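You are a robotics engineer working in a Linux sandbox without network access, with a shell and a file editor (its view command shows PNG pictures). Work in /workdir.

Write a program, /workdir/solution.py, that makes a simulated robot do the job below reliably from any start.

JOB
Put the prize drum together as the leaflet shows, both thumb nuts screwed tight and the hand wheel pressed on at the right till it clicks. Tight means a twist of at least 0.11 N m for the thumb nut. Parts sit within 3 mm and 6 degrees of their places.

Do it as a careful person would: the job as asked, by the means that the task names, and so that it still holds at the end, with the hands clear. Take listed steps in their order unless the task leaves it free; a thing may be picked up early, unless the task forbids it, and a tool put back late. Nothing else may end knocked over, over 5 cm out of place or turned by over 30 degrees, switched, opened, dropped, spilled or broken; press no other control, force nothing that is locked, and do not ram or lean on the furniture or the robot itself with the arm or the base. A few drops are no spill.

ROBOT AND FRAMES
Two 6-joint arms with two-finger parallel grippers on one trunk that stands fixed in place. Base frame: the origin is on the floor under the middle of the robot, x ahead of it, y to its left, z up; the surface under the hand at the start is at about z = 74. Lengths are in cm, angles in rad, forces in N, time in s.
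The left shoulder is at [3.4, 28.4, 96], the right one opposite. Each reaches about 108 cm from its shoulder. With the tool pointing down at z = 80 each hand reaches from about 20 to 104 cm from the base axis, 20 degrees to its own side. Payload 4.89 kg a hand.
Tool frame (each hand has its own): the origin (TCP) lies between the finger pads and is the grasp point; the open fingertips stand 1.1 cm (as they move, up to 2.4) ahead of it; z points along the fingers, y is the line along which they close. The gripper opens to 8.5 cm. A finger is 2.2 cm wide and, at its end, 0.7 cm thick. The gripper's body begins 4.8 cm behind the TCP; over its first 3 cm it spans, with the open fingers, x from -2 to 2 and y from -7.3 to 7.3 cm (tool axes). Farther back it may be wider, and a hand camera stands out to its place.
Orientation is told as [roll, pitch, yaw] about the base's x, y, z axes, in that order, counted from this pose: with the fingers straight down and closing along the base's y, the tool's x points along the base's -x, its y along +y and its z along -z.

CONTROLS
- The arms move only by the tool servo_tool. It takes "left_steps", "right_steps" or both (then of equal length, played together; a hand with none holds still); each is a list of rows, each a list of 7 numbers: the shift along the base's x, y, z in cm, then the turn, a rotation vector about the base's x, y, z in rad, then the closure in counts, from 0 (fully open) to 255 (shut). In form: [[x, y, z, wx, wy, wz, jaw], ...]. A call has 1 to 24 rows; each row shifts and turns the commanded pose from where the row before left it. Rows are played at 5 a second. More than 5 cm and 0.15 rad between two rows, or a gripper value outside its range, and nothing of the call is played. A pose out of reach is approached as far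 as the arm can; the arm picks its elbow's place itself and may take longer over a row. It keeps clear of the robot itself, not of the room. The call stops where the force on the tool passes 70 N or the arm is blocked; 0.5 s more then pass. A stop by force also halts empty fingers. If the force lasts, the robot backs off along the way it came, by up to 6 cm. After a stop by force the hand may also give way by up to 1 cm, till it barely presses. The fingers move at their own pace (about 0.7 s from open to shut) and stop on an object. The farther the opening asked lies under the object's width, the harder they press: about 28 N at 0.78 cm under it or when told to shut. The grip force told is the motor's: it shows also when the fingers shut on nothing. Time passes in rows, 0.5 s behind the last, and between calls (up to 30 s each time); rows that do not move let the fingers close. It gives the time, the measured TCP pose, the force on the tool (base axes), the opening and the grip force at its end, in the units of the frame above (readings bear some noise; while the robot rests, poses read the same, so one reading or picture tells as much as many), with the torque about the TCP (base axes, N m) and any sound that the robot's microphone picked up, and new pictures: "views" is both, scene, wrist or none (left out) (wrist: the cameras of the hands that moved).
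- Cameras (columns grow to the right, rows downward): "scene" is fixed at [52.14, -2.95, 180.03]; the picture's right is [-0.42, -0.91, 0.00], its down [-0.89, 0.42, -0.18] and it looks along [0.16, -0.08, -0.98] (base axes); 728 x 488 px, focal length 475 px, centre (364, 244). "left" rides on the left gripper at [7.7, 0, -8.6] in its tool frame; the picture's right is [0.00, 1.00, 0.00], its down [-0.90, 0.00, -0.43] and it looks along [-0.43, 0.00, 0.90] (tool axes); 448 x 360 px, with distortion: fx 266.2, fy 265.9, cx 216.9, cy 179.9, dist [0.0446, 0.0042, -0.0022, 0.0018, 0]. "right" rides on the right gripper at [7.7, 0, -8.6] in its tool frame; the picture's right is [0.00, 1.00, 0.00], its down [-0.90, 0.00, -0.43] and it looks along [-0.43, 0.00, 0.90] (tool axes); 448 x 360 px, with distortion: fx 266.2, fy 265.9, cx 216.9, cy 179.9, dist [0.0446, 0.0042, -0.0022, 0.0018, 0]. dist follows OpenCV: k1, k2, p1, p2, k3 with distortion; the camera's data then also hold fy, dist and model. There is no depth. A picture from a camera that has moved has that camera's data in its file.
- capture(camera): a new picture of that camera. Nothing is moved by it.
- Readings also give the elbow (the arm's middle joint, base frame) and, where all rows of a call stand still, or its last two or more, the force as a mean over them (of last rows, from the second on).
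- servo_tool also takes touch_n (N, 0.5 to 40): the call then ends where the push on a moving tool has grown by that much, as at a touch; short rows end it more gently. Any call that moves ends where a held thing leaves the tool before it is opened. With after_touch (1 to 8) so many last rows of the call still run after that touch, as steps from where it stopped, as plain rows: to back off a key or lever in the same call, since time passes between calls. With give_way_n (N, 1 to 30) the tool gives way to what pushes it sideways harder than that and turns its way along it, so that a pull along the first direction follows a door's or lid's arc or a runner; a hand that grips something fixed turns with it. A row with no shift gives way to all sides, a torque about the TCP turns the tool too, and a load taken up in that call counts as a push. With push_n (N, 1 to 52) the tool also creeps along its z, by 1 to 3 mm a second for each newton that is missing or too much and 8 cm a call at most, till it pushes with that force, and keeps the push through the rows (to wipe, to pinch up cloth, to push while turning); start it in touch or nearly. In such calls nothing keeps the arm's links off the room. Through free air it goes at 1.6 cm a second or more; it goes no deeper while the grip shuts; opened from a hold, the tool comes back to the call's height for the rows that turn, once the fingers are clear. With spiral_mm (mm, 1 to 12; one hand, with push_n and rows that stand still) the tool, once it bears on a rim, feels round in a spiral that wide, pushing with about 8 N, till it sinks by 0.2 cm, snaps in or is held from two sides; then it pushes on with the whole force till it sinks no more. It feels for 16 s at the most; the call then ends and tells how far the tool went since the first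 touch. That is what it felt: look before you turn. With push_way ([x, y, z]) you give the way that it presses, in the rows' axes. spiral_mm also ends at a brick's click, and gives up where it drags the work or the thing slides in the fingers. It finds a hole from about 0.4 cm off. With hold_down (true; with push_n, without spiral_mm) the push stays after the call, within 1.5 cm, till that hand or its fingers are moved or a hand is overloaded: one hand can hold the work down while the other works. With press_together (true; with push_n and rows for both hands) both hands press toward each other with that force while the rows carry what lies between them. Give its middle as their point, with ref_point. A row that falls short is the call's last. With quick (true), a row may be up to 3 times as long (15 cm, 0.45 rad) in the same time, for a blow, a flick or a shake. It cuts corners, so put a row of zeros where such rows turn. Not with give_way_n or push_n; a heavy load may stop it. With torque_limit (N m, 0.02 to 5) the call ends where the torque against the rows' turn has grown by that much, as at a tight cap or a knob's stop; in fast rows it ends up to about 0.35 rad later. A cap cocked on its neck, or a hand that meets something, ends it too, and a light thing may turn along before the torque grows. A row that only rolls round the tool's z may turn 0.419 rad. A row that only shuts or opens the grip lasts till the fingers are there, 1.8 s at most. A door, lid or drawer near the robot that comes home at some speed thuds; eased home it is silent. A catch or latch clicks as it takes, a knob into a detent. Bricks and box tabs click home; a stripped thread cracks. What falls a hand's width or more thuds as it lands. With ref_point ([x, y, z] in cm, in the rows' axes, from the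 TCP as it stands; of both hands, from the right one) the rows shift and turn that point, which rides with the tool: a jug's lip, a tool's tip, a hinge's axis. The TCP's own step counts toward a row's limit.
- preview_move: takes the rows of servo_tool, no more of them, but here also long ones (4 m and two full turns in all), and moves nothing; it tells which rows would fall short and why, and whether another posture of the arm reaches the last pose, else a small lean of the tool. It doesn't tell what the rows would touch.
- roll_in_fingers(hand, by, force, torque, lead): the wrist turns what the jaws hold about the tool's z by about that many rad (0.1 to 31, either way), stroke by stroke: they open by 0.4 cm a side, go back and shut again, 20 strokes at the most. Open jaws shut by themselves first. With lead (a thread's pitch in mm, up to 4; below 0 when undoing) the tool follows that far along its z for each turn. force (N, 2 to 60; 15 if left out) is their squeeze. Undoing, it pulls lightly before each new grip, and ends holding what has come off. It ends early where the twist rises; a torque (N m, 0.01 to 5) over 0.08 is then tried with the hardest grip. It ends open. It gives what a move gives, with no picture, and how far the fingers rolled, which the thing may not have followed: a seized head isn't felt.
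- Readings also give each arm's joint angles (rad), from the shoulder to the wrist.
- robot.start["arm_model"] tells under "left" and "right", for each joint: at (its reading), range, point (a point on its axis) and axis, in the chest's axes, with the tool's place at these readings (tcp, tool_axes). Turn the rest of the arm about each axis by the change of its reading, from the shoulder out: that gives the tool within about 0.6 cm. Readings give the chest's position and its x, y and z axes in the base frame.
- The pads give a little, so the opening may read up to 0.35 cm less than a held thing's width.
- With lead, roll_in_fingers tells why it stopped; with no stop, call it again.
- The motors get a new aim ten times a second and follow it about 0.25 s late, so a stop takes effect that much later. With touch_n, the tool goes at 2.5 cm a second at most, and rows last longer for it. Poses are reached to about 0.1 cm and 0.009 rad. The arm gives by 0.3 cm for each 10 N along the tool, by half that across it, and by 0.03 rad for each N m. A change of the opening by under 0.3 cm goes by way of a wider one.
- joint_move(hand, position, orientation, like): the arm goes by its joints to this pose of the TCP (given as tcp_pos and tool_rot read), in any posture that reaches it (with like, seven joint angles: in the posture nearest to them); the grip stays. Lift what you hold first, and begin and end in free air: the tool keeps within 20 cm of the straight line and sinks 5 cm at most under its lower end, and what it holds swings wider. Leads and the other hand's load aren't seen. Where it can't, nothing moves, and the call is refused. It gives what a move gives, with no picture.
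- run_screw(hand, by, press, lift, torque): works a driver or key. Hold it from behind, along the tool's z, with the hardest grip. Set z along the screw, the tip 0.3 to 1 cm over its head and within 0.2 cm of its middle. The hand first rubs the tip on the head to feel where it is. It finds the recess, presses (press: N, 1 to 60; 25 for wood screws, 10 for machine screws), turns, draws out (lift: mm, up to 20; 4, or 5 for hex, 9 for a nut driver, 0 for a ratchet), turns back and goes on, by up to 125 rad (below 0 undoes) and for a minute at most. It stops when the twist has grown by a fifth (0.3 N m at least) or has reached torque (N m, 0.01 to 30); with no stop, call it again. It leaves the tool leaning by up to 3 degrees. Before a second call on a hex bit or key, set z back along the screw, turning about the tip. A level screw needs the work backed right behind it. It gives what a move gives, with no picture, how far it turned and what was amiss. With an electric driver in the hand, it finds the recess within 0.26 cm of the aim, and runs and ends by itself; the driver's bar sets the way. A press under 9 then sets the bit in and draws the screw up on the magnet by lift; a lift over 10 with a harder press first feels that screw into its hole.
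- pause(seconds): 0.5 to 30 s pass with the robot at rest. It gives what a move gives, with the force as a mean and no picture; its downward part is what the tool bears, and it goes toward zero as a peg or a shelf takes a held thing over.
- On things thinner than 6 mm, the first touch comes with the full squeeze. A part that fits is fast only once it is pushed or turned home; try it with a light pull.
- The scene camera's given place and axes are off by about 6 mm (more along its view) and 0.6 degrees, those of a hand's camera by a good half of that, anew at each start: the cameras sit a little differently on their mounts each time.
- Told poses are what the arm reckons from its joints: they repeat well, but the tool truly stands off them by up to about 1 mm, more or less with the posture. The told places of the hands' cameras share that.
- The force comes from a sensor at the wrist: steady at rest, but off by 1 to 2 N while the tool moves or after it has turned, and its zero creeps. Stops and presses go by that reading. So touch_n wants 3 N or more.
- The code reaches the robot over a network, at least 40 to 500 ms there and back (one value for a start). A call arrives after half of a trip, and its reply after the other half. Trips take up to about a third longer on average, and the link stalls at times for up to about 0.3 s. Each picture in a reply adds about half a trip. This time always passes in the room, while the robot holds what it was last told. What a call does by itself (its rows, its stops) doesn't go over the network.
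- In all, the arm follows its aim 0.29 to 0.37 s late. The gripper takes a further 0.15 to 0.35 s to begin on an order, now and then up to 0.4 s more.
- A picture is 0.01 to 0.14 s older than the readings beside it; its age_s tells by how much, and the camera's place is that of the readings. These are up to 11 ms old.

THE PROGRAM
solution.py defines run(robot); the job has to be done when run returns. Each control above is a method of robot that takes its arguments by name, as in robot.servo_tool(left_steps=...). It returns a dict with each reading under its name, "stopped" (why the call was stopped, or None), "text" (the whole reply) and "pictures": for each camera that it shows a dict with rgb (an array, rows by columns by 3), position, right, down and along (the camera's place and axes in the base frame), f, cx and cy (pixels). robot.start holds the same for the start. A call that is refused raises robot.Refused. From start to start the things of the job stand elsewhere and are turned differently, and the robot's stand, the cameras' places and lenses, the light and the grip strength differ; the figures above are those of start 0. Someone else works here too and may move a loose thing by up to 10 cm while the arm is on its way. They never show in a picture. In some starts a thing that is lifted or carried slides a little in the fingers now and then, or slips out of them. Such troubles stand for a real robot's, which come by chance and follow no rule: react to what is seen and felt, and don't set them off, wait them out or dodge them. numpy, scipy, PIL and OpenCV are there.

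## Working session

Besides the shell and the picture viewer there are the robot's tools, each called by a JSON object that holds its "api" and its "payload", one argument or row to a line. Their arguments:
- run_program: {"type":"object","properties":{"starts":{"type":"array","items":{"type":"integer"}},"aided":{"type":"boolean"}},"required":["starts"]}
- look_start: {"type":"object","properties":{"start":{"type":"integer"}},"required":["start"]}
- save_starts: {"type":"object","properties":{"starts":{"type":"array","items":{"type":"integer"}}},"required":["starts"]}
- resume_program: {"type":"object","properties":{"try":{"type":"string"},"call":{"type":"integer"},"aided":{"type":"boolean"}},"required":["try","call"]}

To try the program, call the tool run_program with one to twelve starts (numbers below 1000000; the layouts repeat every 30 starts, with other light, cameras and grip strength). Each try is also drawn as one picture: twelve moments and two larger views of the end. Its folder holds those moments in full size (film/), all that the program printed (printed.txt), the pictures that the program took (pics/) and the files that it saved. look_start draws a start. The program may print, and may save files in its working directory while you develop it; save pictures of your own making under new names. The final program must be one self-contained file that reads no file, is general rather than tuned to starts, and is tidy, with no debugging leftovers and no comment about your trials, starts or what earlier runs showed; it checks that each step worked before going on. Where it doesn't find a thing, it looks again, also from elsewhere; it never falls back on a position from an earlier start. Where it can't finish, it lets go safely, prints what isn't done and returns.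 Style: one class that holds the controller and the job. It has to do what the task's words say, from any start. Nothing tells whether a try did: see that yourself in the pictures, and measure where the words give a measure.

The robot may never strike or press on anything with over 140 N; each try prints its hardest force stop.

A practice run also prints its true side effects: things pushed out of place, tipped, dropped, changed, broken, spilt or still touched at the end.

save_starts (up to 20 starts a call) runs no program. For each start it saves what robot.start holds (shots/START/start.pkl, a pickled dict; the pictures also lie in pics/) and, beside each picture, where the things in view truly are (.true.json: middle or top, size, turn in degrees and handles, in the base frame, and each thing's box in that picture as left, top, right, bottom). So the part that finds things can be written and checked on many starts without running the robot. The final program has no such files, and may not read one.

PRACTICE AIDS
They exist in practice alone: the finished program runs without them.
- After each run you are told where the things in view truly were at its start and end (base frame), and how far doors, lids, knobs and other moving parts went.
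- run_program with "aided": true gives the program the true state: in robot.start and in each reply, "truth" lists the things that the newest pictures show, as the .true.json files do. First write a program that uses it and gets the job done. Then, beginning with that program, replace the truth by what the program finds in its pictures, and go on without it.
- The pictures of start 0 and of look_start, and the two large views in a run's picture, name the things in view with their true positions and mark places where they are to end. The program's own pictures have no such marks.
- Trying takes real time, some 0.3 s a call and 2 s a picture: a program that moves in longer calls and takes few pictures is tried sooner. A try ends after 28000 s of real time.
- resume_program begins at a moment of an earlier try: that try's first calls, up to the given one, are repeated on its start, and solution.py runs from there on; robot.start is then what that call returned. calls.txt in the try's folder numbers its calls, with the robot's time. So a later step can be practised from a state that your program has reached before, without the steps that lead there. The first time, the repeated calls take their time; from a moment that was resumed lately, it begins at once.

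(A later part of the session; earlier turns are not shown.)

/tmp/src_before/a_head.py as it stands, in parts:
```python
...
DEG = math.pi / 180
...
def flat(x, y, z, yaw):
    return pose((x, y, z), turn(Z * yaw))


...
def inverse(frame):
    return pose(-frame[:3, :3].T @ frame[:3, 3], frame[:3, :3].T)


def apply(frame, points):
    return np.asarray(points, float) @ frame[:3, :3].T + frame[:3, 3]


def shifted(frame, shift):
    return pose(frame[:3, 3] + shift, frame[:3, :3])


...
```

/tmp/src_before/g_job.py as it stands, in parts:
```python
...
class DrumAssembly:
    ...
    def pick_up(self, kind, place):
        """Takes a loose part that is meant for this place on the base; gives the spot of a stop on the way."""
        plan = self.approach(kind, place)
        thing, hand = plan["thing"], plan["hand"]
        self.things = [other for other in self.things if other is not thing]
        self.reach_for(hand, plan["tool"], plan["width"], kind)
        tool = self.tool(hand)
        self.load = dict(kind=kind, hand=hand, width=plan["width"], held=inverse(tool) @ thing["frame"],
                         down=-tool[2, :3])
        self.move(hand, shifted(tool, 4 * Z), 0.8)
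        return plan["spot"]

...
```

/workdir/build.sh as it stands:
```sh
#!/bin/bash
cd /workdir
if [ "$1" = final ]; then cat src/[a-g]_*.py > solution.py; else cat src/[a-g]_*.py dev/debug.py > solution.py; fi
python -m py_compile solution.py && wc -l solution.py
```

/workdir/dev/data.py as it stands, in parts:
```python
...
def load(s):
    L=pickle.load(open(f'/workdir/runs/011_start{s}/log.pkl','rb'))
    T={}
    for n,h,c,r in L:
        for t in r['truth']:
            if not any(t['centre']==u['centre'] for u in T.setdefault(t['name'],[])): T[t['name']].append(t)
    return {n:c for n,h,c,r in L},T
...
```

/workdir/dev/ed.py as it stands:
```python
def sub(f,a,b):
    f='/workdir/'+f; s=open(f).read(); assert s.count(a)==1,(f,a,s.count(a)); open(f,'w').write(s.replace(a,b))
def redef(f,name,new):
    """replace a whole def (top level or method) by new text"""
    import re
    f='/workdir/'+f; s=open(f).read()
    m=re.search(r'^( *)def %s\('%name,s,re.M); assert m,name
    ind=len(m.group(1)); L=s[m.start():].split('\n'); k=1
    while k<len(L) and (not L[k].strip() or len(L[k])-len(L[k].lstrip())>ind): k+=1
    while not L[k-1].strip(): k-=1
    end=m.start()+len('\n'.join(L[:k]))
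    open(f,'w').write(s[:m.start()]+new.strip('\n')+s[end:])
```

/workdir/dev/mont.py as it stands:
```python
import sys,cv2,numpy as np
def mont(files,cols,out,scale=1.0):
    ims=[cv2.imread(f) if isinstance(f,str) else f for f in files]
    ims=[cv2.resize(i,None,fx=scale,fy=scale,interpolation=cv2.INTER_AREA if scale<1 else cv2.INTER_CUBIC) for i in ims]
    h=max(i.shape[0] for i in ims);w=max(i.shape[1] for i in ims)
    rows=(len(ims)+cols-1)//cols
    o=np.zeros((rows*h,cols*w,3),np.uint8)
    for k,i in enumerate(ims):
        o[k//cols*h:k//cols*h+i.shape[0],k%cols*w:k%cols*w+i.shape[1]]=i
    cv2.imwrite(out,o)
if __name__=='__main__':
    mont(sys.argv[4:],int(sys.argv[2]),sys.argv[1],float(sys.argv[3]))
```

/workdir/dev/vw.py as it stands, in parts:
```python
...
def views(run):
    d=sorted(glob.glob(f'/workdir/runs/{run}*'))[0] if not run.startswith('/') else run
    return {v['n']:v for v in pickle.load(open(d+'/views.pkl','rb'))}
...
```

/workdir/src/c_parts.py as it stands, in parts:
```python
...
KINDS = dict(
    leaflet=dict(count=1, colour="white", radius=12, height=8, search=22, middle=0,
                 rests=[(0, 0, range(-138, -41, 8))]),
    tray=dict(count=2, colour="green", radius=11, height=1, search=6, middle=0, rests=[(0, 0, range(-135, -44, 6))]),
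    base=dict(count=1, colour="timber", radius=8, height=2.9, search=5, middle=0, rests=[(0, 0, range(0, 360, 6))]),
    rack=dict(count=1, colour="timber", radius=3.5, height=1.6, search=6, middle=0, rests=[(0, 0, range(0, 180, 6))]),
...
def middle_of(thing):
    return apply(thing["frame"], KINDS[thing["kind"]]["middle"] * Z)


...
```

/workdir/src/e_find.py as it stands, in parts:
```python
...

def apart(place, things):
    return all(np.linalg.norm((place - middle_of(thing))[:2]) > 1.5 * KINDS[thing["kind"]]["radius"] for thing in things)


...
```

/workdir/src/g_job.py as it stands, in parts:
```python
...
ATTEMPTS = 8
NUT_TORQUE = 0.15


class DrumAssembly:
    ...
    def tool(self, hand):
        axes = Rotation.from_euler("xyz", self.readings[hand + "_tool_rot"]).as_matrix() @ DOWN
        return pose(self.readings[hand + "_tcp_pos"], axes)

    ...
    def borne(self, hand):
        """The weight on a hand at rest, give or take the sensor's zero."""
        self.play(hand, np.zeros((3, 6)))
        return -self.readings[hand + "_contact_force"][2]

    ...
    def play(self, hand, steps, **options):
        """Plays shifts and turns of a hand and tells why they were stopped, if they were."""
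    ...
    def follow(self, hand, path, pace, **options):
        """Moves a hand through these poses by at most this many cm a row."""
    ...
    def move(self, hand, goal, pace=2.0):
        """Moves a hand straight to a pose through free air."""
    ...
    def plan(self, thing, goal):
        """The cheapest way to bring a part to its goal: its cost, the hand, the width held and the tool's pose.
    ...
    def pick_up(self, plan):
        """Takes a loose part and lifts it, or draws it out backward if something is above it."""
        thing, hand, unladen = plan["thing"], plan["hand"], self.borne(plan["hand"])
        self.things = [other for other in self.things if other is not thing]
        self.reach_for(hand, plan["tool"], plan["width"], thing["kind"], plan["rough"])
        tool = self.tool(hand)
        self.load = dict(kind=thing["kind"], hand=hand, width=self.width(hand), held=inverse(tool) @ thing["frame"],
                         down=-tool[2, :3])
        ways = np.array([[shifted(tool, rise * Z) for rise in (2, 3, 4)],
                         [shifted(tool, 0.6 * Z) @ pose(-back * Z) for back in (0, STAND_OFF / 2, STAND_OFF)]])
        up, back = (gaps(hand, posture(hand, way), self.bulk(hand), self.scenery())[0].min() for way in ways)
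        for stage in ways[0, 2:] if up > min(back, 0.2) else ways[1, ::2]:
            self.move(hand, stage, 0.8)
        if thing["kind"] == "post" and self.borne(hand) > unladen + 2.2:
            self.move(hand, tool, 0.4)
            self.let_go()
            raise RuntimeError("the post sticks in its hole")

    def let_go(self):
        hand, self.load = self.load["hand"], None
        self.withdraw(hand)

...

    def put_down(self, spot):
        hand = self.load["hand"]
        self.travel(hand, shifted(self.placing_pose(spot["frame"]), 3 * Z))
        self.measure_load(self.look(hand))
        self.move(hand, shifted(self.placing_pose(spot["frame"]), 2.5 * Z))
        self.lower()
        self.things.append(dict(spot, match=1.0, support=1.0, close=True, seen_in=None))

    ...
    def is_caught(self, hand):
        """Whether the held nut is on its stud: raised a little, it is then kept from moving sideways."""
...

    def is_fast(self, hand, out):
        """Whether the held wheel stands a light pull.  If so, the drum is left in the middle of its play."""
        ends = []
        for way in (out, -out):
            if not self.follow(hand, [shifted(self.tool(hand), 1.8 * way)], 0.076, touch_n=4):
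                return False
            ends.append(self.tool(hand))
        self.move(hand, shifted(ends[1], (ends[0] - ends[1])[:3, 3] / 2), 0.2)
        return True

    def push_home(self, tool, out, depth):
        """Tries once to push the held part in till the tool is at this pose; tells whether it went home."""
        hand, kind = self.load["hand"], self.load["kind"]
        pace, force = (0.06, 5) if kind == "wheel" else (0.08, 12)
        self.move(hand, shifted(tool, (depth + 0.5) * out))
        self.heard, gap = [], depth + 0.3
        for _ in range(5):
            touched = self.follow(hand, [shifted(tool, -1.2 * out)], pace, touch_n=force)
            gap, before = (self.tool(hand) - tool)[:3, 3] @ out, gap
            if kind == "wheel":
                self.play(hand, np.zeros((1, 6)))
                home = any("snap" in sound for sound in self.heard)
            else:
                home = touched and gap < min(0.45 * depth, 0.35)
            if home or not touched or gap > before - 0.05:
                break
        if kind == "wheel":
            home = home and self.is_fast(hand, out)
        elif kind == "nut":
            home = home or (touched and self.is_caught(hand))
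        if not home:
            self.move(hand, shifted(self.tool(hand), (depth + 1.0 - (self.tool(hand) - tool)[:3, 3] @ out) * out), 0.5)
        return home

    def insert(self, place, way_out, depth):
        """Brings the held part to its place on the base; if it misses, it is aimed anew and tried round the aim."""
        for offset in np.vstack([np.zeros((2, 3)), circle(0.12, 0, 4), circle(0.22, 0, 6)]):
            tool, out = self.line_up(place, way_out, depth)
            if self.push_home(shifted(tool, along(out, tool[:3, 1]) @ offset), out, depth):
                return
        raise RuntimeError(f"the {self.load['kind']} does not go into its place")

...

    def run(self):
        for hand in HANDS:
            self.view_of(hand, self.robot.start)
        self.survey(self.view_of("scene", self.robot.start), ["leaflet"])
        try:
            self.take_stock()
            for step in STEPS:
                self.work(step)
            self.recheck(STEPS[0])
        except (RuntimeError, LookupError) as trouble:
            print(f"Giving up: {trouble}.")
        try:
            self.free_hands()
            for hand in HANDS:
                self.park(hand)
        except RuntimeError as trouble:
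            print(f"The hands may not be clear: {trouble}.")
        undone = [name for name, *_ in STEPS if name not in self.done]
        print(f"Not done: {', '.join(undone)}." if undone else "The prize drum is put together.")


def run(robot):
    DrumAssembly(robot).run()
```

```bash
cd /workdir && ls runs/031_start169 && cat > dev/off.py <<'EOF'
# offsets of the parts from their places on the base, from the truth of the last views
import sys; sys.path.insert(0,'/workdir/dev')
from vw import *
NOM={'prize drum':[(1.125,3,11.3)],'hand wheel':[(10.47,3,11.3)],'catch dish':[(0,-5.2,3.33)],'drum post':[(6.8,3,6.95),(-6.8,3,6.95)],'thumb nut':[(6.8,3,13.0),(-6.8,3,13.0)]}
for d in sorted(glob.glob('/workdir/runs/%s*'%sys.argv[1])):
    V=views(d); last={}
    for n in sorted(V)[-2:]:
        names={t['name'] for t in V[n]['truth']}
        for k in names: last[k]=[t for t in V[n]['truth'] if t['name']==k]
    b=last['drum base'][0]; P=[t['centre'] for t in last['drum post']]
    B=inverse(flat(*b['centre'][:2],74,b['yaw']*DEG)); s=d[-12:]
    for k,ns in NOM.items():
        for t in last.get(k,[]):
            e=min((apply(B,t['centre'])-n for n in ns),key=np.linalg.norm); s+=' %s(%.2f %.2f)'%(k.split()[-1][0:2],*e[:2])
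    print(s)
EOF
python dev/off.py 031_; grep -h borne runs/031_*/log.txt | awk '{if($2=="post")printf "%.2f ", $3-p; p=$3}'; echo; for s in 163; do grep -n -B9 -A2 '!!' runs/031_start$s/log.txt | cut -c1-200 | grep -v things; done; for s in 158 160 165 166; do awk '/=== mount wheel/{p=1} p' runs/031_start$s/log.txt | grep " c[0-9]* [rl] [45] \|push" | cut -c1-110 | tail -5; done
```

```text
calls.txt
film
film.png
log.txt
pics
printed.txt
solution.py
views.pkl
031_start152 dr(-0.26 0.06) wh(-0.30 0.07) di(0.03 -0.01) po(0.07 0.04) po(-0.05 -0.04) nu(0.17 0.04) nu(-0.15 -0.03)
031_start158 dr(-0.21 -0.03) wh(-0.18 -0.05) di(0.06 -0.09) po(0.04 0.00) po(0.03 -0.05) nu(0.04 0.00) nu(-0.07 -0.08)
031_start159 dr(-0.09 -0.06) wh(-0.11 -0.02) di(-0.02 -0.13) po(-0.07 0.08) po(-0.10 -0.06) nu(-0.19 -0.10) nu(-0.07 0.08)
031_start160 dr(-0.09 0.07) wh(-0.12 0.09) di(0.04 0.03) po(-0.09 0.15) po(-0.02 0.04) nu(-0.02 0.04) nu(-0.09 0.15)
031_start161 dr(-0.25 0.02) wh(-0.24 -0.12) di(0.06 -0.05) po(-0.08 0.06) po(0.11 -0.02) nu(0.21 -0.03) nu(-0.17 0.17)
031_start162 dr(-0.09 0.03) wh(-0.04 -0.02) di(0.00 0.08) po(-0.01 0.05) po(0.02 0.12) nu(0.02 0.12) nu(-0.01 0.05)
031_start163 dr(-0.07 0.05) wh(-0.12 0.01) di(0.02 -0.02) po(-0.03 -0.02) po(0.06 -0.06) nu(0.06 -0.06) nu(-0.13 0.01)
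031_start164 dr(-0.21 -0.10) wh(-0.27 -0.09) di(0.08 0.04) po(0.18 -0.04) po(-0.05 -0.02) nu(0.29 0.04) nu(-0.15 -0.00)
031_start165 dr(-0.13 0.03) wh(-0.17 -0.15) di(0.03 0.00) po(-0.00 -0.02) po(0.10 -0.07) nu(-0.04 0.07) nu(0.10 -0.07)
031_start166 dr(0.00 0.00) wh(0.05 -0.05) di(-0.03 -0.02) po(0.11 0.09) po(0.08 0.02) nu(0.08 0.02) nu(0.11 0.09)
031_start167 dr(-0.24 0.06) wh(-0.23 0.12) di(0.08 0.05) po(-0.05 0.04) po(-0.10 -0.04) nu(-0.10 -0.04) nu(-0.05 0.04)
031_start169 dr(-0.32 -0.02) wh(-0.28 -0.05) di(-0.03 -0.06) po(-0.13 0.01) po(0.09 -0.05) nu(-0.23 -0.01) nu(0.09 -0.05)
0.30 1.20 0.70 0.30 1.30 -2.60 -0.90 1.00 -0.70 0.10 1.30 -2.50 -0.30 0.40 0.60 0.60 0.90 -0.10 -0.70 -0.10 0.00 -0.40 -1.40 -0.20 -1.60 -0.40 
162-view 32 right c287 t866 (55.00 -48.88 83.04)z(-0.50 -0.00 -0.86)y-180 mount(7.80 -0.09 -8.31)w8.51
164-  plan wheel 3.7 right 4.15 (50.86 -47.73 77.40)z(0.17 -0.69 -0.71)y104 
165-view 33 right c293 t882 (49.67 -42.97 82.32)z(0.17 -0.69 -0.70)y104 mount(7.80 -0.09 -8.31)w8.51
167-  plan wheel 3.7 right 4.15 (50.75 -47.85 77.35)z(0.19 -0.68 -0.70)y106 
168-  borne None 2.60
169-    c299 r 5 (50.78 -47.69 77.28) F(0.1 0.1 0.1) w 5.74 
170-    c305 r  (58.43 -36.26 96.20) F(0.7 1.3 2.1) w 0.0 heard: thud; stopped in row 16 (right hand): the held thing left the tool
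171:!! call c305 the wheel has slipped in the fingers
172-view 34 scene c313 t922  
    c300 r 5 (49.65 -6.98 86.22) F(0.2 -0.5 1.2) w 4.11 stopped in row 8 (right hand): touch
    c302 r 5 (50.42 -7.31 86.23) F(-1.9 -0.3 1.1) w 4.11 heard: snap; stopped in row 18 (right hand): touch
    c304 r 4 (49.98 -7.08 86.23) F(0.9 -0.6 1.3) w 4.11 stopped in row 10 (right hand): touch
    c305 r 4 (50.40 -7.22 86.23) F(-1.9 -0.2 3.4) w 4.11 stopped in row 9 (right hand): touch
  push wheel True (49.91 -7.17 86.19)z(0.47 -0.13 -0.87)y164 err (0.30 -0.03 0.01)
    c329 r 5 (84.69 -18.02 86.16) F(0.2 -0.7 0.1) w 4.15 
    c330 r 5 (83.55 -17.83 86.22) F(3.5 0.2 -0.2) w 4.15 heard: snap; stopped in row 24 (right hand): touch
    c332 r 4 (84.56 -18.11 86.14) F(-2.2 0.8 -0.2) w 4.15 stopped in row 19 (right hand): touch
    c333 r 4 (83.71 -17.86 86.17) F(2.8 -0.2 -0.4) w 4.15 stopped in row 16 (right hand): touch
  push wheel True (84.26 -17.77 86.16)z(-0.19 0.31 -0.93)y170 err (-0.12 -0.16 -0.00)
    c295 r 5 (74.16 -0.05 86.07) F(1.5 1.6 0.2) w 4.15 heard: snap
    c296 r 5 (74.11 -0.19 86.09) F(1.4 3.0 -0.3) w 4.15 
    c298 r 4 (74.60 0.75 86.09) F(-0.7 -1.5 1.0) w 4.15 stopped in row 18 (right hand): touch
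    c299 r 4 (74.12 -0.10 86.09) F(1.6 2.4 -0.1) w 4.15 stopped in row 17 (right hand): touch
  push wheel True (74.43 0.57 86.02)z(0.21 -0.61 -0.76)y51 err (-0.10 -0.27 0.04)
    c332 l 5 (85.33 1.64 86.01) F(1.1 -0.4 -0.5) w 4.11 
    c333 l 5 (84.22 1.36 86.01) F(3.0 1.3 0.4) w 4.11 heard: snap; stopped in row 24 (left hand): touch
    c335 l 4 (85.35 1.63 85.99) F(-2.6 -0.3 -0.6) w 4.11 stopped in row 21 (left hand): touch
    c336 l 4 (84.30 1.36 85.94) F(3.2 0.6 -0.9) w 4.11 stopped in row 19 (left hand): touch
  push wheel True (84.84 1.54 85.98)z(-0.10 -0.54 -0.84)y-171 err (-0.02 -0.08 0.01)
```

```bash
cd /workdir && grep -h "borne post" runs/031_*/log.txt | awk '{printf "%s ", $3}'; echo; grep -h -B1 "borne post" runs/031_*/log.txt | grep -o "F([^)]*)" | tr '\n' ' '; echo; for s in 152 161 164 167 169; do awk '/=== mount wheel/{p=1} p' runs/031_start$s/log.txt | grep " c[0-9]* [rl] [45] \|push\|refind sits" | cut -c1-130 | tail -7 | head -6; done
```

```text
0.50 0.30 0.10 0.70 0.60 -0.10 -0.10 1.00 0.20 0.30 -0.00 -0.50 0.20 0.30 0.30 0.70 0.80 0.60 0.70 0.60 0.40 -0.00 0.40 -0.30 0.10 -0.10 
F(0.2 -0.1 0.4) F(0.2 0.3 0.1) F(0.1 -0.1 0.0) F(-0.1 -0.1 -0.3) F(-0.1 -0.2 0.4) F(0.1 -0.5 0.7) F(0.4 -0.2 0.3) F(-0.3 0.3 0.3) F(0.4 -0.4 0.4) F(0.4 -0.8 0.8) F(0.6 0.3 -0.2) F(-0.1 1.2 0.2) F(0.0 -0.1 0.7) F(0.1 -0.1 0.2) F(0.2 0.1 0.3) F(-0.3 0.2 0.0) F(-0.1 0.4 0.3) F(0.1 -0.6 0.7) F(0.0 0.5 0.0) F(0.4 0.3 -0.1) F(0.2 0.1 -0.2) F(-0.1 0.2 1.3) F(0.2 0.6 -1.1) F(0.2 0.0 0.4) F(0.1 -0.2 0.2) F(0.0 -0.3 0.1) 
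    c348 r 5 (60.09 -5.73 86.05) F(0.6 3.7 2.9) w 4.07 heard: snap
    c349 r 5 (60.08 -5.90 86.09) F(-0.3 9.0 2.4) w 4.07 
    c351 r 4 (60.08 -5.28 86.05) F(0.3 -0.7 1.4) w 4.07 stopped in row 16 (right hand): touch
    c352 r 4 (60.08 -5.63 86.03) F(-0.1 2.4 -0.2) w 4.07 stopped in row 10 (right hand): touch
  push wheel True (60.16 -4.95 85.95)z(0.05 -0.86 -0.50)y92 err (-0.07 -0.50 0.10)
   refind sits (60.29 -8.09 85.38)z(-0.06 1.00 -0.01)y-177 moved (0.06 0.09 -0.29) (0.8 0.2 -0.1) m1.41 s0.96 L213
    c399 l 5 (64.85 2.99 85.98) F(-0.3 0.3 0.4) w 4.12 stopped in row 10 (left hand): touch
    c401 l 5 (64.85 2.02 86.03) F(1.0 3.3 2.6) w 4.12 heard: snap; stopped in row 22 (left hand): touch
    c403 l 4 (64.75 2.32 86.02) F(-0.1 -0.6 2.7) w 4.12 stopped in row 8 (left hand): touch
    c404 l 4 (64.83 2.12 86.01) F(0.0 2.3 3.6) w 4.12 stopped in row 7 (left hand): touch
  push wheel True (64.76 2.59 85.93)z(0.08 -0.70 -0.71)y97 err (-0.03 -0.37 0.06)
   refind sits (65.11 -0.54 85.39)z(-0.11 0.99 -0.02)y-174 moved (0.02 0.13 -0.32) (0.9 -0.3 -0.3) m1.36 s0.84 L238
    c283 r 5 (71.50 -21.80 85.99) F(0.7 -2.0 -1.0) w 4.09 heard: snap; stopped in row 18 (right hand): touch
    c285 r 4 (71.55 -22.07 85.99) F(0.4 0.7 1.8) w 4.09 stopped in row 8 (right hand): touch
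    c286 r 4 (71.49 -21.88 86.00) F(0.3 -2.6 -0.3) w 4.09 stopped in row 8 (right hand): touch
  push wheel True (71.61 -22.01 85.94)z(-0.10 0.70 -0.71)y-82 err (-0.06 0.03 0.06)
   refind sits (71.16 -19.33 85.37)z(0.14 -0.99 -0.02)y8 moved (-0.04 0.11 -0.39) (1.1 0.0 -0.1) m1.30 s0.80 L236
   refind sits (71.18 -19.33 85.20)z(0.14 -0.99 0.01)y8 moved (-0.00 -0.02 -0.27) (-0.8 -0.1 -0.1) m1.06 s0.61 L105
    c334 r 5 (89.49 -7.76 86.24) F(-0.2 -0.8 0.5) w 4.08 
    c335 r 5 (88.44 -7.23 86.31) F(3.4 -1.7 -0.2) w 4.08 heard: snap; stopped in row 24 (right hand): touch
    c337 r 4 (89.48 -7.64 86.32) F(-2.4 0.3 0.3) w 4.08 stopped in row 19 (right hand): touch
    c338 r 4 (88.58 -7.25 86.29) F(2.2 -1.1 -0.1) w 4.08 stopped in row 16 (right hand): touch
  push wheel True (88.95 -7.71 86.33)z(0.12 0.23 -0.97)y155 err (0.09 0.27 -0.03)
   refind sits (87.02 -6.48 85.37)z(0.91 -0.41 -0.01)y66 moved (0.04 0.02 -0.16) (0.7 0.3 0.1) m1.01 s0.71 L194
    c313 r 5 (78.75 -16.97 85.96) F(-0.3 0.1 0.8) w 4.16 
    c314 r 5 (78.90 -16.07 85.99) F(-0.3 -2.1 0.1) w 4.16 heard: snap; stopped in row 21 (right hand): touch
    c316 r 4 (78.76 -16.42 86.01) F(0.8 -0.2 1.2) w 4.16 stopped in row 9 (right hand): touch
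    c317 r 4 (78.78 -16.24 85.98) F(0.5 -1.1 0.9) w 4.16 stopped in row 6 (right hand): touch
  push wheel True (78.91 -16.58 85.89)z(0.17 0.68 -0.71)y-104 err (-0.16 0.23 0.10)
   refind sits (79.61 -13.60 85.41)z(-0.24 -0.97 -0.03)y-14 moved (-0.05 0.11 -0.31) (1.6 0.3 -0.4) m1.35 s0.80 L225
```

```bash
cd /workdir && python - <<'EOF'
import sys,re; sys.path.insert(0,'/workdir/dev')
from ed import *
s=open('/workdir/src/g_job.py').read()
a=s.index('    def is_fast('); b=s.index('    def push_home(')
open('/workdir/src/g_job.py','w').write(s[:a]+s[b:])
redef('src/g_job.py','push_home','''
    def push_home(self, tool, out, depth):
        """Tries once to push the held part in till the tool is at this pose; tells whether it went home.

        Pressing the wheel on shoves the drum to one end of its play, so both are then drawn back to its middle.
        """
        hand, kind = self.load["hand"], self.load["kind"]
        pace, force, rebound = (0.06, 5, DRUM_PLAY) if kind == "wheel" else (0.08, 12, 0)
        self.move(hand, shifted(tool, (depth + 0.5) * out))
        self.heard, gap = [], depth + 0.3
        for _ in range(5):
            touched = self.follow(hand, [shifted(tool, -1.2 * out)], pace, touch_n=force)
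            gap, before = (self.tool(hand) - tool)[:3, 3] @ out, gap
            if kind == "wheel":
                self.play(hand, np.zeros((1, 6)))
                home = any("snap" in sound for sound in self.heard)
            else:
                home = touched and gap < min(0.45 * depth, 0.35)
            if home or not touched or gap > before - 0.05:
                break
        home = home or (kind == "nut" and touched and self.is_caught(hand))
        self.move(hand, shifted(self.tool(hand), (rebound if home else depth + 1.0 - gap) * out), 0.3)
        return home
''')
sub('src/g_job.py','NUT_TORQUE = 0.15\n','NUT_TORQUE = 0.15\nDRUM_PLAY = 0.62\n')
sub('src/g_job.py','''        thing, hand, unladen = plan["thing"], plan["hand"], self.borne(plan["hand"])''','''        thing, hand = plan["thing"], plan["hand"]''')
sub('src/g_job.py','''self.borne(hand) > unladen + 2.2:''','''self.borne(hand) > 2.3:''')
sub('src/g_job.py','''        """The weight on a hand at rest, give or take the sensor's zero."""''','''        """The weight that a hand bears at rest."""''')
sub('src/g_job.py','''            self.move(hand, tool, 0.4)
            self.let_go()
            raise RuntimeError("the post sticks in its hole")''','''            self.follow(hand, [tool], 0.2, touch_n=10)
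            self.let_go()
            raise RuntimeError("the post sticks in its hole")''')
EOF
./build.sh; grep -n "def pick_up" -A22 src/g_job.py
```

```text
1678 solution.py
473:    def pick_up(self, plan):
474-        """Takes a loose part and lifts it, or draws it out backward if something is above it."""
475-        thing, hand = plan["thing"], plan["hand"]
476-        self.things = [other for other in self.things if other is not thing]
477-        self.reach_for(hand, plan["tool"], plan["width"], thing["kind"], plan["rough"])
478-        tool = self.tool(hand)
479-        self.load = dict(kind=thing["kind"], hand=hand, width=self.width(hand), held=inverse(tool) @ thing["frame"],
480-                         down=-tool[2, :3])
481-        ways = np.array([[shifted(tool, rise * Z) for rise in (2, 3, 4)],
482-                         [shifted(tool, 0.6 * Z) @ pose(-back * Z) for back in (0, STAND_OFF / 2, STAND_OFF)]])
483-        up, back = (gaps(hand, posture(hand, way), self.bulk(hand), self.scenery())[0].min() for way in ways)
484-        for stage in ways[0, 2:] if up > min(back, 0.2) else ways[1, ::2]:
485-            self.move(hand, stage, 0.8)
486-        if thing["kind"] == "post" and self.borne(hand) > 2.3:
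487-            self.follow(hand, [tool], 0.2, touch_n=10)
488-            self.let_go()
489-            raise RuntimeError("the post sticks in its hole")
490-
491-    def let_go(self):
492-        hand, self.load = self.load["hand"], None
493-        self.withdraw(hand)
494-
495-    def lower(self):
```

```bash
cd /workdir && ./build.sh final && awk 'length>120{print FILENAME": "FNR": "length}' src/*.py; python - <<'EOF'
import ast,re,collections
s=open('/workdir/solution.py').read(); t=ast.parse(s)
words=collections.Counter(re.findall(r'[A-Za-z_]\w*',s))
defs=[n.name for n in ast.walk(t) if isinstance(n,(ast.FunctionDef,ast.ClassDef))]+[x.id for n in t.body if isinstance(n,ast.Assign) for tg in n.targets for x in ast.walk(tg) if isinstance(x,ast.Name)]
print('unused',[d for d in defs if words[d]<2])
for f in ast.walk(t):
    if isinstance(f,ast.FunctionDef):
        st={x.id for x in ast.walk(f) if isinstance(x,ast.Name) and isinstance(x.ctx,ast.Store)}|{a.arg for a in f.args.args}
        ld={x.id for x in ast.walk(f) if isinstance(x,ast.Name) and isinstance(x.ctx,ast.Load)}
        u=st-ld-{'_'}
        if u: print(f.name,u)
print([f.name for f in ast.walk(t) if isinstance(f,ast.FunctionDef) and not ast.get_docstring(f) and f.end_lineno-f.lineno>4])
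EOF
grep -n "#" solution.py | grep -v "# ---"
```

```text
1604 solution.py
src/e_find.py: 138: 121
unused ['__init__']
['__init__', 'put_down', 'run']
179:# Once mounted, the drum spins freely: its body is then only something in the way, with no known outline.
182:# For each kind of thing: how many there are; the colour, radius and height of the patch that it shows from above;
183:# how far from that patch to search for it; the middle of its body; and the ways it can rest, the usual one first
184:# (a tilt in degrees about its x and y, and the yaws that look different).
205:# The leaflet's steps: a name, the kind of part, its pose on the base, the way out of that place, and how deep it goes.
453:# How far a fit may shift and turn a thing that rests on a level floor, and one that leans on something.
698:# What a hand keeps out of: the robot's trunk, the other arm where it is parked, and the room beyond the table's ends.
703:# The space that loose things can take up anywhere on the table.
867:# A part that lies on its head is taken at a slant with the corners of the pads, so that it can be turned over.
```

```bash
cd /workdir && python - <<'EOF'
import sys,re; sys.path.insert(0,'/workdir/dev')
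from ed import *
sub('src/e_find.py','''def apart(place, things):
    return all(np.linalg.norm((place - middle_of(thing))[:2]) > 1.5 * KINDS[thing["kind"]]["radius"] for thing in things)''','''def apart(place, things):
    return all(np.linalg.norm((place - middle_of(thing))[:2]) > 1.5 * KINDS[thing["kind"]]["radius"]
               for thing in things)''')
sub('src/g_job.py','''    def put_down(self, spot):
''','''    def put_down(self, spot):
        """Sets the held part down on a free spot, from where it can be taken anew."""
''')
sub('src/g_job.py','''    def run(self):
''','''    def run(self):
        """Does the leaflet's steps in their order, clears the hands and tells what is not done."""
''')
EOF
./build.sh
```

```text
1681 solution.py
```

{"api": "run_program", "payload": {
  "starts": [170,171,172,173,174,175,176,177,178,179,168,180],
  "aided": true
}}

```text
start 170: the program ran to its end; ended at 805 s after 317 calls; force stops 0; side effects: none; picture: runs/032_start170/film.png
truly, at the start (base frame, cm): drum base middle [70.6, -9.3, 75.4], turned 21.0 degrees; drum post middle [61.7, 12.9, 80.9], turned -3.0 degrees; drum post middle [70.7, 12.4, 80.9], turned -3.0 degrees; prize drum middle [70.8, -45.1, 79.6], turned 140.0 degrees; catch dish middle [54.0, 9.4, 75.9], turned -57.0 degrees; thumb nut middle [74.0, 21.2, 75.7], turned 151.0 degrees; thumb nut middle [61.8, 25.8, 75.7], turned -171.0 degrees; hand wheel middle [57.3, -34.5, 76.2], turned -48.0 degrees; drum wheel tray middle [66.6, -43.4, 74.7], turned -106.0 degrees; drum post tray middle [64.5, 18.2, 75.2], turned -93.0 degrees; prize drum leaflet middle [96.4, -11.0, 87.3], turned -95.0 degrees
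truly, at the end (base frame, cm): drum base middle [70.6, -9.3, 75.4], turned 21.0 degrees; drum post middle [63.1, -8.9, 81.0], turned 21.0 degrees; drum post middle [75.9, -4.1, 80.9], turned 21.0 degrees; prize drum middle [70.4, -6.2, 85.3], turned 111.0 degrees; catch dish middle [72.5, -14.2, 77.3], turned -52.0 degrees; thumb nut middle [63.0, -8.9, 87.0], turned 164.0 degrees; thumb nut middle [75.9, -4.1, 87.0], turned -172.0 degrees; hand wheel middle [79.2, -2.8, 85.3], turned -69.0 degrees
The prize drum is put together.

start 171: the program ran to its end; ended at 872 s after 349 calls; force stops 0; side effects: none; picture: runs/032_start171/film.png
truly, at the start (base frame, cm): drum base middle [61.0, -15.8, 75.4], turned 118.0 degrees; drum post middle [65.0, 13.7, 80.9], turned 1.0 degrees; drum post middle [74.0, 13.9, 80.9], turned 1.0 degrees; prize drum middle [69.5, -44.1, 79.6], turned 154.0 degrees; catch dish middle [58.8, 3.5, 75.1], turned 154.0 degrees; thumb nut middle [64.9, 17.7, 75.7], turned -180.0 degrees; thumb nut middle [56.6, 14.9, 75.7], turned -58.0 degrees; hand wheel middle [49.4, -36.9, 75.4], turned -171.0 degrees; drum post tray middle [67.4, 19.2, 75.2], turned -89.0 degrees; drum wheel tray middle [65.0, -43.5, 74.7], turned -90.0 degrees
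truly, at the end (base frame, cm): drum base middle [61.0, -15.8, 75.4], turned 118.0 degrees; drum post middle [55.2, -11.1, 81.0], turned -62.0 degrees; drum post middle [61.6, -23.2, 81.0], turned -62.0 degrees; prize drum middle [58.0, -16.3, 85.3], turned 28.0 degrees; catch dish middle [65.6, -13.4, 77.3], turned 154.0 degrees; thumb nut middle [61.7, -23.3, 87.0], turned -175.0 degrees; thumb nut middle [55.1, -11.1, 87.0], turned -83.0 degrees; hand wheel middle [53.6, -8.0, 85.3], turned -152.0 degrees
Setback with the dish in the recess: the fingers missed the dish.
The prize drum is put together.

start 172: the program ran to its end; ended at 753 s after 312 calls; force stops 0; side effects: none; picture: runs/032_start172/film.png
truly, at the start (base frame, cm): drum base middle [55.6, -6.3, 75.4], turned -16.0 degrees; drum post middle [60.4, 17.7, 80.9], turned 22.0 degrees; drum post middle [68.8, 21.1, 80.9], turned 22.0 degrees; prize drum middle [65.2, -36.3, 79.6], turned 144.0 degrees; catch dish middle [52.8, 25.0, 75.9], turned 8.0 degrees; thumb nut middle [67.5, 32.8, 75.7], turned -12.0 degrees; thumb nut middle [58.9, 29.1, 75.7], turned 118.0 degrees; drum post tray middle [60.7, 23.7, 75.2], turned -68.0 degrees; drum wheel tray middle [60.7, -36.0, 74.7], turned -86.0 degrees; prize drum leaflet middle [94.7, -6.0, 87.3], turned -97.0 degrees
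truly, at the end (base frame, cm): drum base middle [55.6, -6.3, 75.4], turned -16.0 degrees; drum post middle [63.0, -5.4, 80.9], turned -16.0 degrees; drum post middle [50.0, -1.6, 80.9], turned -16.0 degrees; prize drum middle [57.5, -3.7, 85.3], turned 74.0 degrees; catch dish middle [54.2, -11.3, 77.3], turned 5.0 degrees; thumb nut middle [50.0, -1.6, 87.0], turned -13.0 degrees; thumb nut middle [63.0, -5.4, 87.0], turned 127.0 degrees; hand wheel middle [66.5, -6.4, 85.3], turned -106.0 degrees; drum wheel tray middle [60.7, -36.0, 74.7], turned -86.0 degrees
The prize drum is put together.

start 173: the program ran to its end; ended at 919 s after 344 calls; force stops 0; side effects: none; picture: runs/032_start173/film.png
truly, at the start (base frame, cm): drum base middle [82.1, -17.9, 75.4], turned -84.0 degrees; drum post middle [72.1, 5.4, 80.9], turned 9.0 degrees; drum post middle [81.0, 6.9, 80.9], turned 9.0 degrees; prize drum middle [79.2, -45.7, 79.6], turned 168.0 degrees; catch dish middle [65.5, -11.1, 75.1], turned 131.0 degrees; thumb nut middle [88.4, 15.3, 74.9], turned -127.0 degrees; thumb nut middle [70.1, 19.8, 75.7], turned -52.0 degrees; hand wheel middle [61.0, -50.9, 75.4], turned -117.0 degrees; drum post tray middle [73.7, 11.2, 75.2], turned -81.0 degrees; drum wheel tray middle [74.7, -46.2, 74.7], turned -76.0 degrees
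truly, at the end (base frame, cm): drum base middle [82.1, -17.9, 75.4], turned -84.0 degrees; drum post middle [85.7, -24.3, 80.9], turned -84.0 degrees; drum post middle [84.4, -10.8, 80.9], turned 96.0 degrees; prize drum middle [85.1, -18.7, 85.3], turned 6.0 degrees; catch dish middle [76.9, -18.4, 77.3], turned 135.0 degrees; thumb nut middle [84.4, -10.8, 87.0], turned -159.0 degrees; thumb nut middle [85.7, -24.3, 87.0], turned -12.0 degrees; hand wheel middle [86.0, -28.0, 85.3], turned -174.0 degrees
Setback with the dish in the recess: the fingers missed the dish.
The prize drum is put together.

start 174: the program ran to its end; ended at 981 s after 376 calls; force stops 0; side effects: none; picture: runs/032_start174/film.png
truly, at the start (base frame, cm): drum base middle [77.6, -10.9, 75.4], turned 152.0 degrees; drum post middle [64.7, 21.0, 80.9], turned -8.0 degrees; drum post middle [73.6, 19.7, 80.9], turned -8.0 degrees; prize drum middle [77.3, -40.9, 79.6], turned 152.0 degrees; catch dish middle [58.6, -14.1, 75.1], turned 49.0 degrees; thumb nut middle [86.4, 27.6, 74.9], turned 173.0 degrees; thumb nut middle [68.7, 34.1, 75.7], turned -75.0 degrees; hand wheel middle [59.6, -22.2, 75.4], turned -123.0 degrees; drum post tray middle [68.0, 26.1, 75.2], turned -98.0 degrees; drum wheel tray middle [72.8, -40.1, 74.7], turned -92.0 degrees; prize drum leaflet middle [104.5, -8.5, 87.3], turned -93.0 degrees
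truly, at the end (base frame, cm): drum base middle [77.6, -10.9, 75.4], turned 152.0 degrees; drum post middle [82.3, -16.7, 81.0], turned -28.0 degrees; drum post middle [70.1, -10.4, 80.9], turned -28.0 degrees; prize drum middle [75.3, -13.2, 85.3], turned 62.0 degrees; catch dish middle [80.0, -6.3, 77.3], turned 52.0 degrees; thumb nut middle [82.3, -16.8, 87.0], turned 154.0 degrees; hand wheel middle [67.0, -8.9, 85.3], turned -117.0 degrees
Setback with the dish in the recess: the fingers missed the dish.
The prize drum is put together.

start 175: the program ran to its end; ended at 754 s after 297 calls; force stops 0; side effects: none; picture: runs/032_start175/film.png
truly, at the start (base frame, cm): drum base middle [71.7, -10.6, 75.4], turned 89.0 degrees; drum post middle [69.5, 11.6, 80.9], turned 2.0 degrees; drum post middle [78.5, 11.9, 80.9], turned 2.0 degrees; prize drum middle [75.2, -47.5, 79.6], turned 148.0 degrees; catch dish middle [55.9, -5.5, 75.1], turned 119.0 degrees; thumb nut middle [70.9, 20.0, 75.7], turned 18.0 degrees; thumb nut middle [63.7, 8.9, 75.7], turned -166.0 degrees; hand wheel middle [57.0, -19.1, 75.4], turned -92.0 degrees; drum post tray middle [71.9, 17.2, 75.2], turned -88.0 degrees; drum wheel tray middle [70.8, -46.4, 74.7], turned -95.0 degrees
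truly, at the end (base frame, cm): drum base middle [71.7, -10.6, 75.4], turned 89.0 degrees; drum post middle [68.8, -3.7, 81.0], turned 89.0 degrees; drum post middle [68.6, -17.4, 81.0], turned -91.0 degrees; prize drum middle [68.8, -9.4, 85.3], turned -1.0 degrees; catch dish middle [76.9, -10.7, 77.3], turned 127.0 degrees; thumb nut middle [68.6, -17.5, 87.0], turned 79.0 degrees; thumb nut middle [68.8, -3.6, 87.0], turned -131.0 degrees; hand wheel middle [68.9, 0.0, 85.3], turned -1.0 degrees
The prize drum is put together.

start 176: the program ran to its end; ended at 840 s after 329 calls; force stops 0; side effects: none; picture: runs/032_start176/film.png
truly, at the start (base frame, cm): drum base middle [73.7, -17.4, 75.4], turned -85.0 degrees; drum post middle [62.7, 13.9, 80.9], turned 7.0 degrees; drum post middle [71.6, 15.0, 80.9], turned 7.0 degrees; prize drum middle [68.7, -45.1, 79.6], turned 144.0 degrees; catch dish middle [58.3, -2.9, 75.1], turned 43.0 degrees; thumb nut middle [66.2, 28.2, 75.7], turned -146.0 degrees; thumb nut middle [52.4, 27.1, 75.7], turned 86.0 degrees; hand wheel middle [54.8, -39.5, 76.2], turned -178.0 degrees; drum post tray middle [64.5, 19.7, 75.2], turned -83.0 degrees; drum wheel tray middle [64.4, -43.9, 74.7], turned -97.0 degrees
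truly, at the end (base frame, cm): drum base middle [73.7, -17.4, 75.4], turned -85.0 degrees; drum post middle [77.3, -23.9, 80.9], turned -85.0 degrees; drum post middle [76.0, -10.3, 81.0], turned -85.0 degrees; prize drum middle [76.7, -18.3, 85.3], turned 6.0 degrees; catch dish middle [68.5, -17.9, 77.3], turned 49.0 degrees; thumb nut middle [77.3, -23.9, 87.0], turned -106.0 degrees; thumb nut middle [76.0, -10.2, 87.0], turned 80.0 degrees; hand wheel middle [77.6, -27.6, 85.3], turned -175.0 degrees; drum wheel tray middle [64.4, -43.9, 74.7], turned -97.0 degrees
truly, parts that move: fan dial turns from 0 (shut) to 70 (open) degrees: 0 at the start, 0 to 0 on the way, 0 at the end; fan rotor turns from 0 (shut) to 360 (open) degrees: -0 at the start, -0 to -0 on the way, -0 at the end
The prize drum is put together.

start 177: the program ran to its end; ended at 746 s after 294 calls; force stops 0; side effects: none; picture: runs/032_start177/film.png
truly, at the start (base frame, cm): drum base middle [63.4, -11.6, 75.4], turned -152.0 degrees; drum post middle [60.4, 12.0, 80.9], turned -4.0 degrees; drum post middle [69.4, 11.3, 80.9], turned -4.0 degrees; prize drum middle [69.0, -47.5, 79.6], turned 144.0 degrees; catch dish middle [54.0, 25.9, 75.9], turned -104.0 degrees; thumb nut middle [78.7, 12.0, 74.9], turned 55.0 degrees; thumb nut middle [67.6, 27.2, 75.7], turned -135.0 degrees; hand wheel middle [50.6, -39.4, 75.4], turned 18.0 degrees; drum post tray middle [63.3, 17.3, 75.2], turned -94.0 degrees
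truly, at the end (base frame, cm): drum base middle [63.4, -11.6, 75.4], turned -152.0 degrees; drum post middle [58.7, -17.4, 81.0], turned 28.0 degrees; drum post middle [70.9, -11.0, 81.0], turned 28.0 degrees; prize drum middle [63.7, -14.8, 85.3], turned -63.0 degrees; catch dish middle [61.0, -6.9, 77.3], turned -107.0 degrees; thumb nut middle [58.6, -17.4, 87.0], turned 53.0 degrees; thumb nut middle [70.9, -11.0, 87.0], turned -42.0 degrees; hand wheel middle [55.4, -19.1, 85.3], turned 117.0 degrees; drum wheel tray middle [64.7, -46.1, 74.7], turned -100.0 degrees
The prize drum is put together.

start 178: the program ran to its end; ended at 795 s after 292 calls; force stops 0; side effects: none; picture: runs/032_start178/film.png
truly, at the start (base frame, cm): drum base middle [59.6, -1.6, 75.4], turned -25.0 degrees; drum post middle [56.5, 20.7, 80.9], turned 2.0 degrees; drum post middle [65.5, 20.9, 80.9], turned 2.0 degrees; prize drum middle [67.2, -32.2, 79.6], turned 153.0 degrees; catch dish middle [50.7, 35.7, 75.9], turned 10.0 degrees; thumb nut middle [69.9, 24.5, 75.7], turned -53.0 degrees; thumb nut middle [64.1, 33.9, 75.7], turned -114.0 degrees; hand wheel middle [45.7, -30.5, 75.4], turned -15.0 degrees; drum post tray middle [58.9, 26.2, 75.2], turned -88.0 degrees; drum wheel tray middle [62.7, -31.5, 74.7], turned -91.0 degrees; prize drum leaflet middle [90.7, -1.1, 87.3], turned -97.0 degrees
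truly, at the end (base frame, cm): drum base middle [59.6, -1.6, 75.4], turned -25.0 degrees; drum post middle [67.1, -1.8, 80.9], turned -25.0 degrees; drum post middle [54.7, 4.0, 81.0], turned -25.0 degrees; prize drum middle [62.1, 0.5, 86.1], turned -9.0 degrees; catch dish middle [57.4, -6.3, 77.3], turned 13.0 degrees; thumb nut middle [69.9, 24.5, 75.7], turned -53.0 degrees; thumb nut middle [64.1, 33.9, 75.7], turned -114.0 degrees; hand wheel middle [45.7, -30.5, 75.4], turned -15.0 degrees; drum post tray middle [58.9, 26.2, 75.2], turned -88.0 degrees; drum wheel tray middle [62.7, -31.5, 74.7], turned -91.0 degrees
Setback with the drum in the posts' slots: the drum does not sit in its place.
Setback with the drum in the posts' slots: the drum is not where it was.
Giving up: no drum is to be seen on the table.
Not done: the drum in the posts' slots, the right thumb nut screwed tight, the left thumb nut screwed tight, the hand wheel pressed on.

start 179: the program ran to its end; ended at 999 s after 358 calls; force stops 0; side effects: none; picture: runs/032_start179/film.png
truly, at the start (base frame, cm): drum base middle [66.3, -10.9, 75.4], turned -5.0 degrees; drum post middle [60.2, 13.6, 80.9], turned -9.0 degrees; drum post middle [69.0, 12.1, 80.9], turned -9.0 degrees; prize drum middle [70.1, -43.6, 79.6], turned 174.0 degrees; catch dish middle [62.6, 28.4, 75.9], turned -105.0 degrees; thumb nut middle [73.0, 25.3, 75.7], turned -6.0 degrees; thumb nut middle [58.8, 20.9, 75.7], turned -164.0 degrees; hand wheel middle [56.2, -39.0, 76.2], turned 75.0 degrees; drum post tray middle [63.5, 18.6, 75.2], turned -99.0 degrees; prize drum leaflet middle [95.4, -15.0, 87.3], turned -88.0 degrees; drum wheel tray middle [65.6, -44.1, 74.7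], turned -76.0 degrees
truly, at the end (base frame, cm): drum base middle [66.3, -10.9, 75.4], turned -5.0 degrees; drum post middle [59.7, -7.3, 81.0], turned -5.0 degrees; drum post middle [73.3, -8.4, 80.9], turned -5.0 degrees; prize drum middle [67.6, -8.0, 85.3], turned 85.0 degrees; catch dish middle [65.9, -16.1, 77.3], turned -110.0 degrees; thumb nut middle [59.7, -7.3, 87.0], turned -15.0 degrees; thumb nut middle [73.3, -8.4, 87.0], turned 122.0 degrees; hand wheel middle [76.9, -8.8, 85.3], turned 85.0 degrees
Setback with the left thumb nut screwed tight: the fingers missed the nut.
The prize drum is put together.

start 168: the program ran to its end; ended at 776 s after 298 calls; force stops 0; side effects: none; picture: runs/032_start168/film.png
truly, at the start (base frame, cm): drum base middle [75.4, -23.0, 75.4], turned -176.0 degrees; drum post middle [70.5, 8.0, 80.9], turned -2.0 degrees; drum post middle [79.5, 7.7, 80.9], turned -2.0 degrees; prize drum middle [78.3, -51.1, 79.6], turned 147.0 degrees; catch dish middle [60.9, -6.4, 75.1], turned 42.0 degrees; thumb nut middle [80.1, -4.7, 74.9], turned -23.0 degrees; thumb nut middle [64.3, 7.5, 75.7], turned 161.0 degrees; hand wheel middle [63.8, -54.5, 76.2], turned -5.0 degrees; drum post tray middle [73.2, 13.4, 75.2], turned -92.0 degrees; drum wheel tray middle [73.8, -50.9, 74.7], turned -86.0 degrees
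truly, at the end (base frame, cm): drum base middle [75.4, -23.0, 75.4], turned -176.0 degrees; drum post middle [68.9, -26.5, 80.9], turned 4.0 degrees; drum post middle [82.5, -25.5, 81.0], turned 4.0 degrees; prize drum middle [74.6, -26.1, 85.3], turned 94.0 degrees; catch dish middle [75.0, -17.8, 77.3], turned 48.0 degrees; thumb nut middle [68.9, -26.5, 87.0], turned 62.0 degrees; thumb nut middle [82.6, -25.5, 87.0], turned 170.0 degrees; hand wheel middle [65.2, -26.8, 85.3], turned -87.0 degrees
The prize drum is put together.

start 180: the program ran to its end; ended at 808 s after 325 calls; force stops 0; side effects: none; picture: runs/032_start180/film.png
truly, at the start (base frame, cm): drum base middle [72.6, -17.1, 75.4], turned -54.0 degrees; drum post middle [70.9, 6.9, 80.9], turned -4.0 degrees; drum post middle [79.9, 6.4, 80.9], turned -4.0 degrees; prize drum middle [81.4, -48.2, 79.6], turned 152.0 degrees; catch dish middle [69.6, 22.0, 75.9], turned 26.0 degrees; thumb nut middle [84.8, 21.4, 75.7], turned -3.0 degrees; thumb nut middle [78.4, 10.7, 75.7], turned -26.0 degrees; hand wheel middle [61.1, -52.3, 75.6], turned 105.0 degrees; drum post tray middle [73.7, 12.3, 75.2], turned -94.0 degrees
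truly, at the end (base frame, cm): drum base middle [72.6, -17.1, 75.4], turned -54.0 degrees; drum post middle [79.0, -20.9, 81.0], turned -54.0 degrees; drum post middle [70.9, -9.8, 81.0], turned -54.0 degrees; prize drum middle [75.5, -16.0, 85.3], turned 36.0 degrees; catch dish middle [68.4, -20.2, 77.3], turned -14.0 degrees; thumb nut middle [70.9, -9.7, 87.0], turned -10.0 degrees; thumb nut middle [79.1, -20.9, 87.0], turned -14.0 degrees; hand wheel middle [81.0, -23.6, 85.3], turned -144.0 degrees
The prize drum is put together.
```

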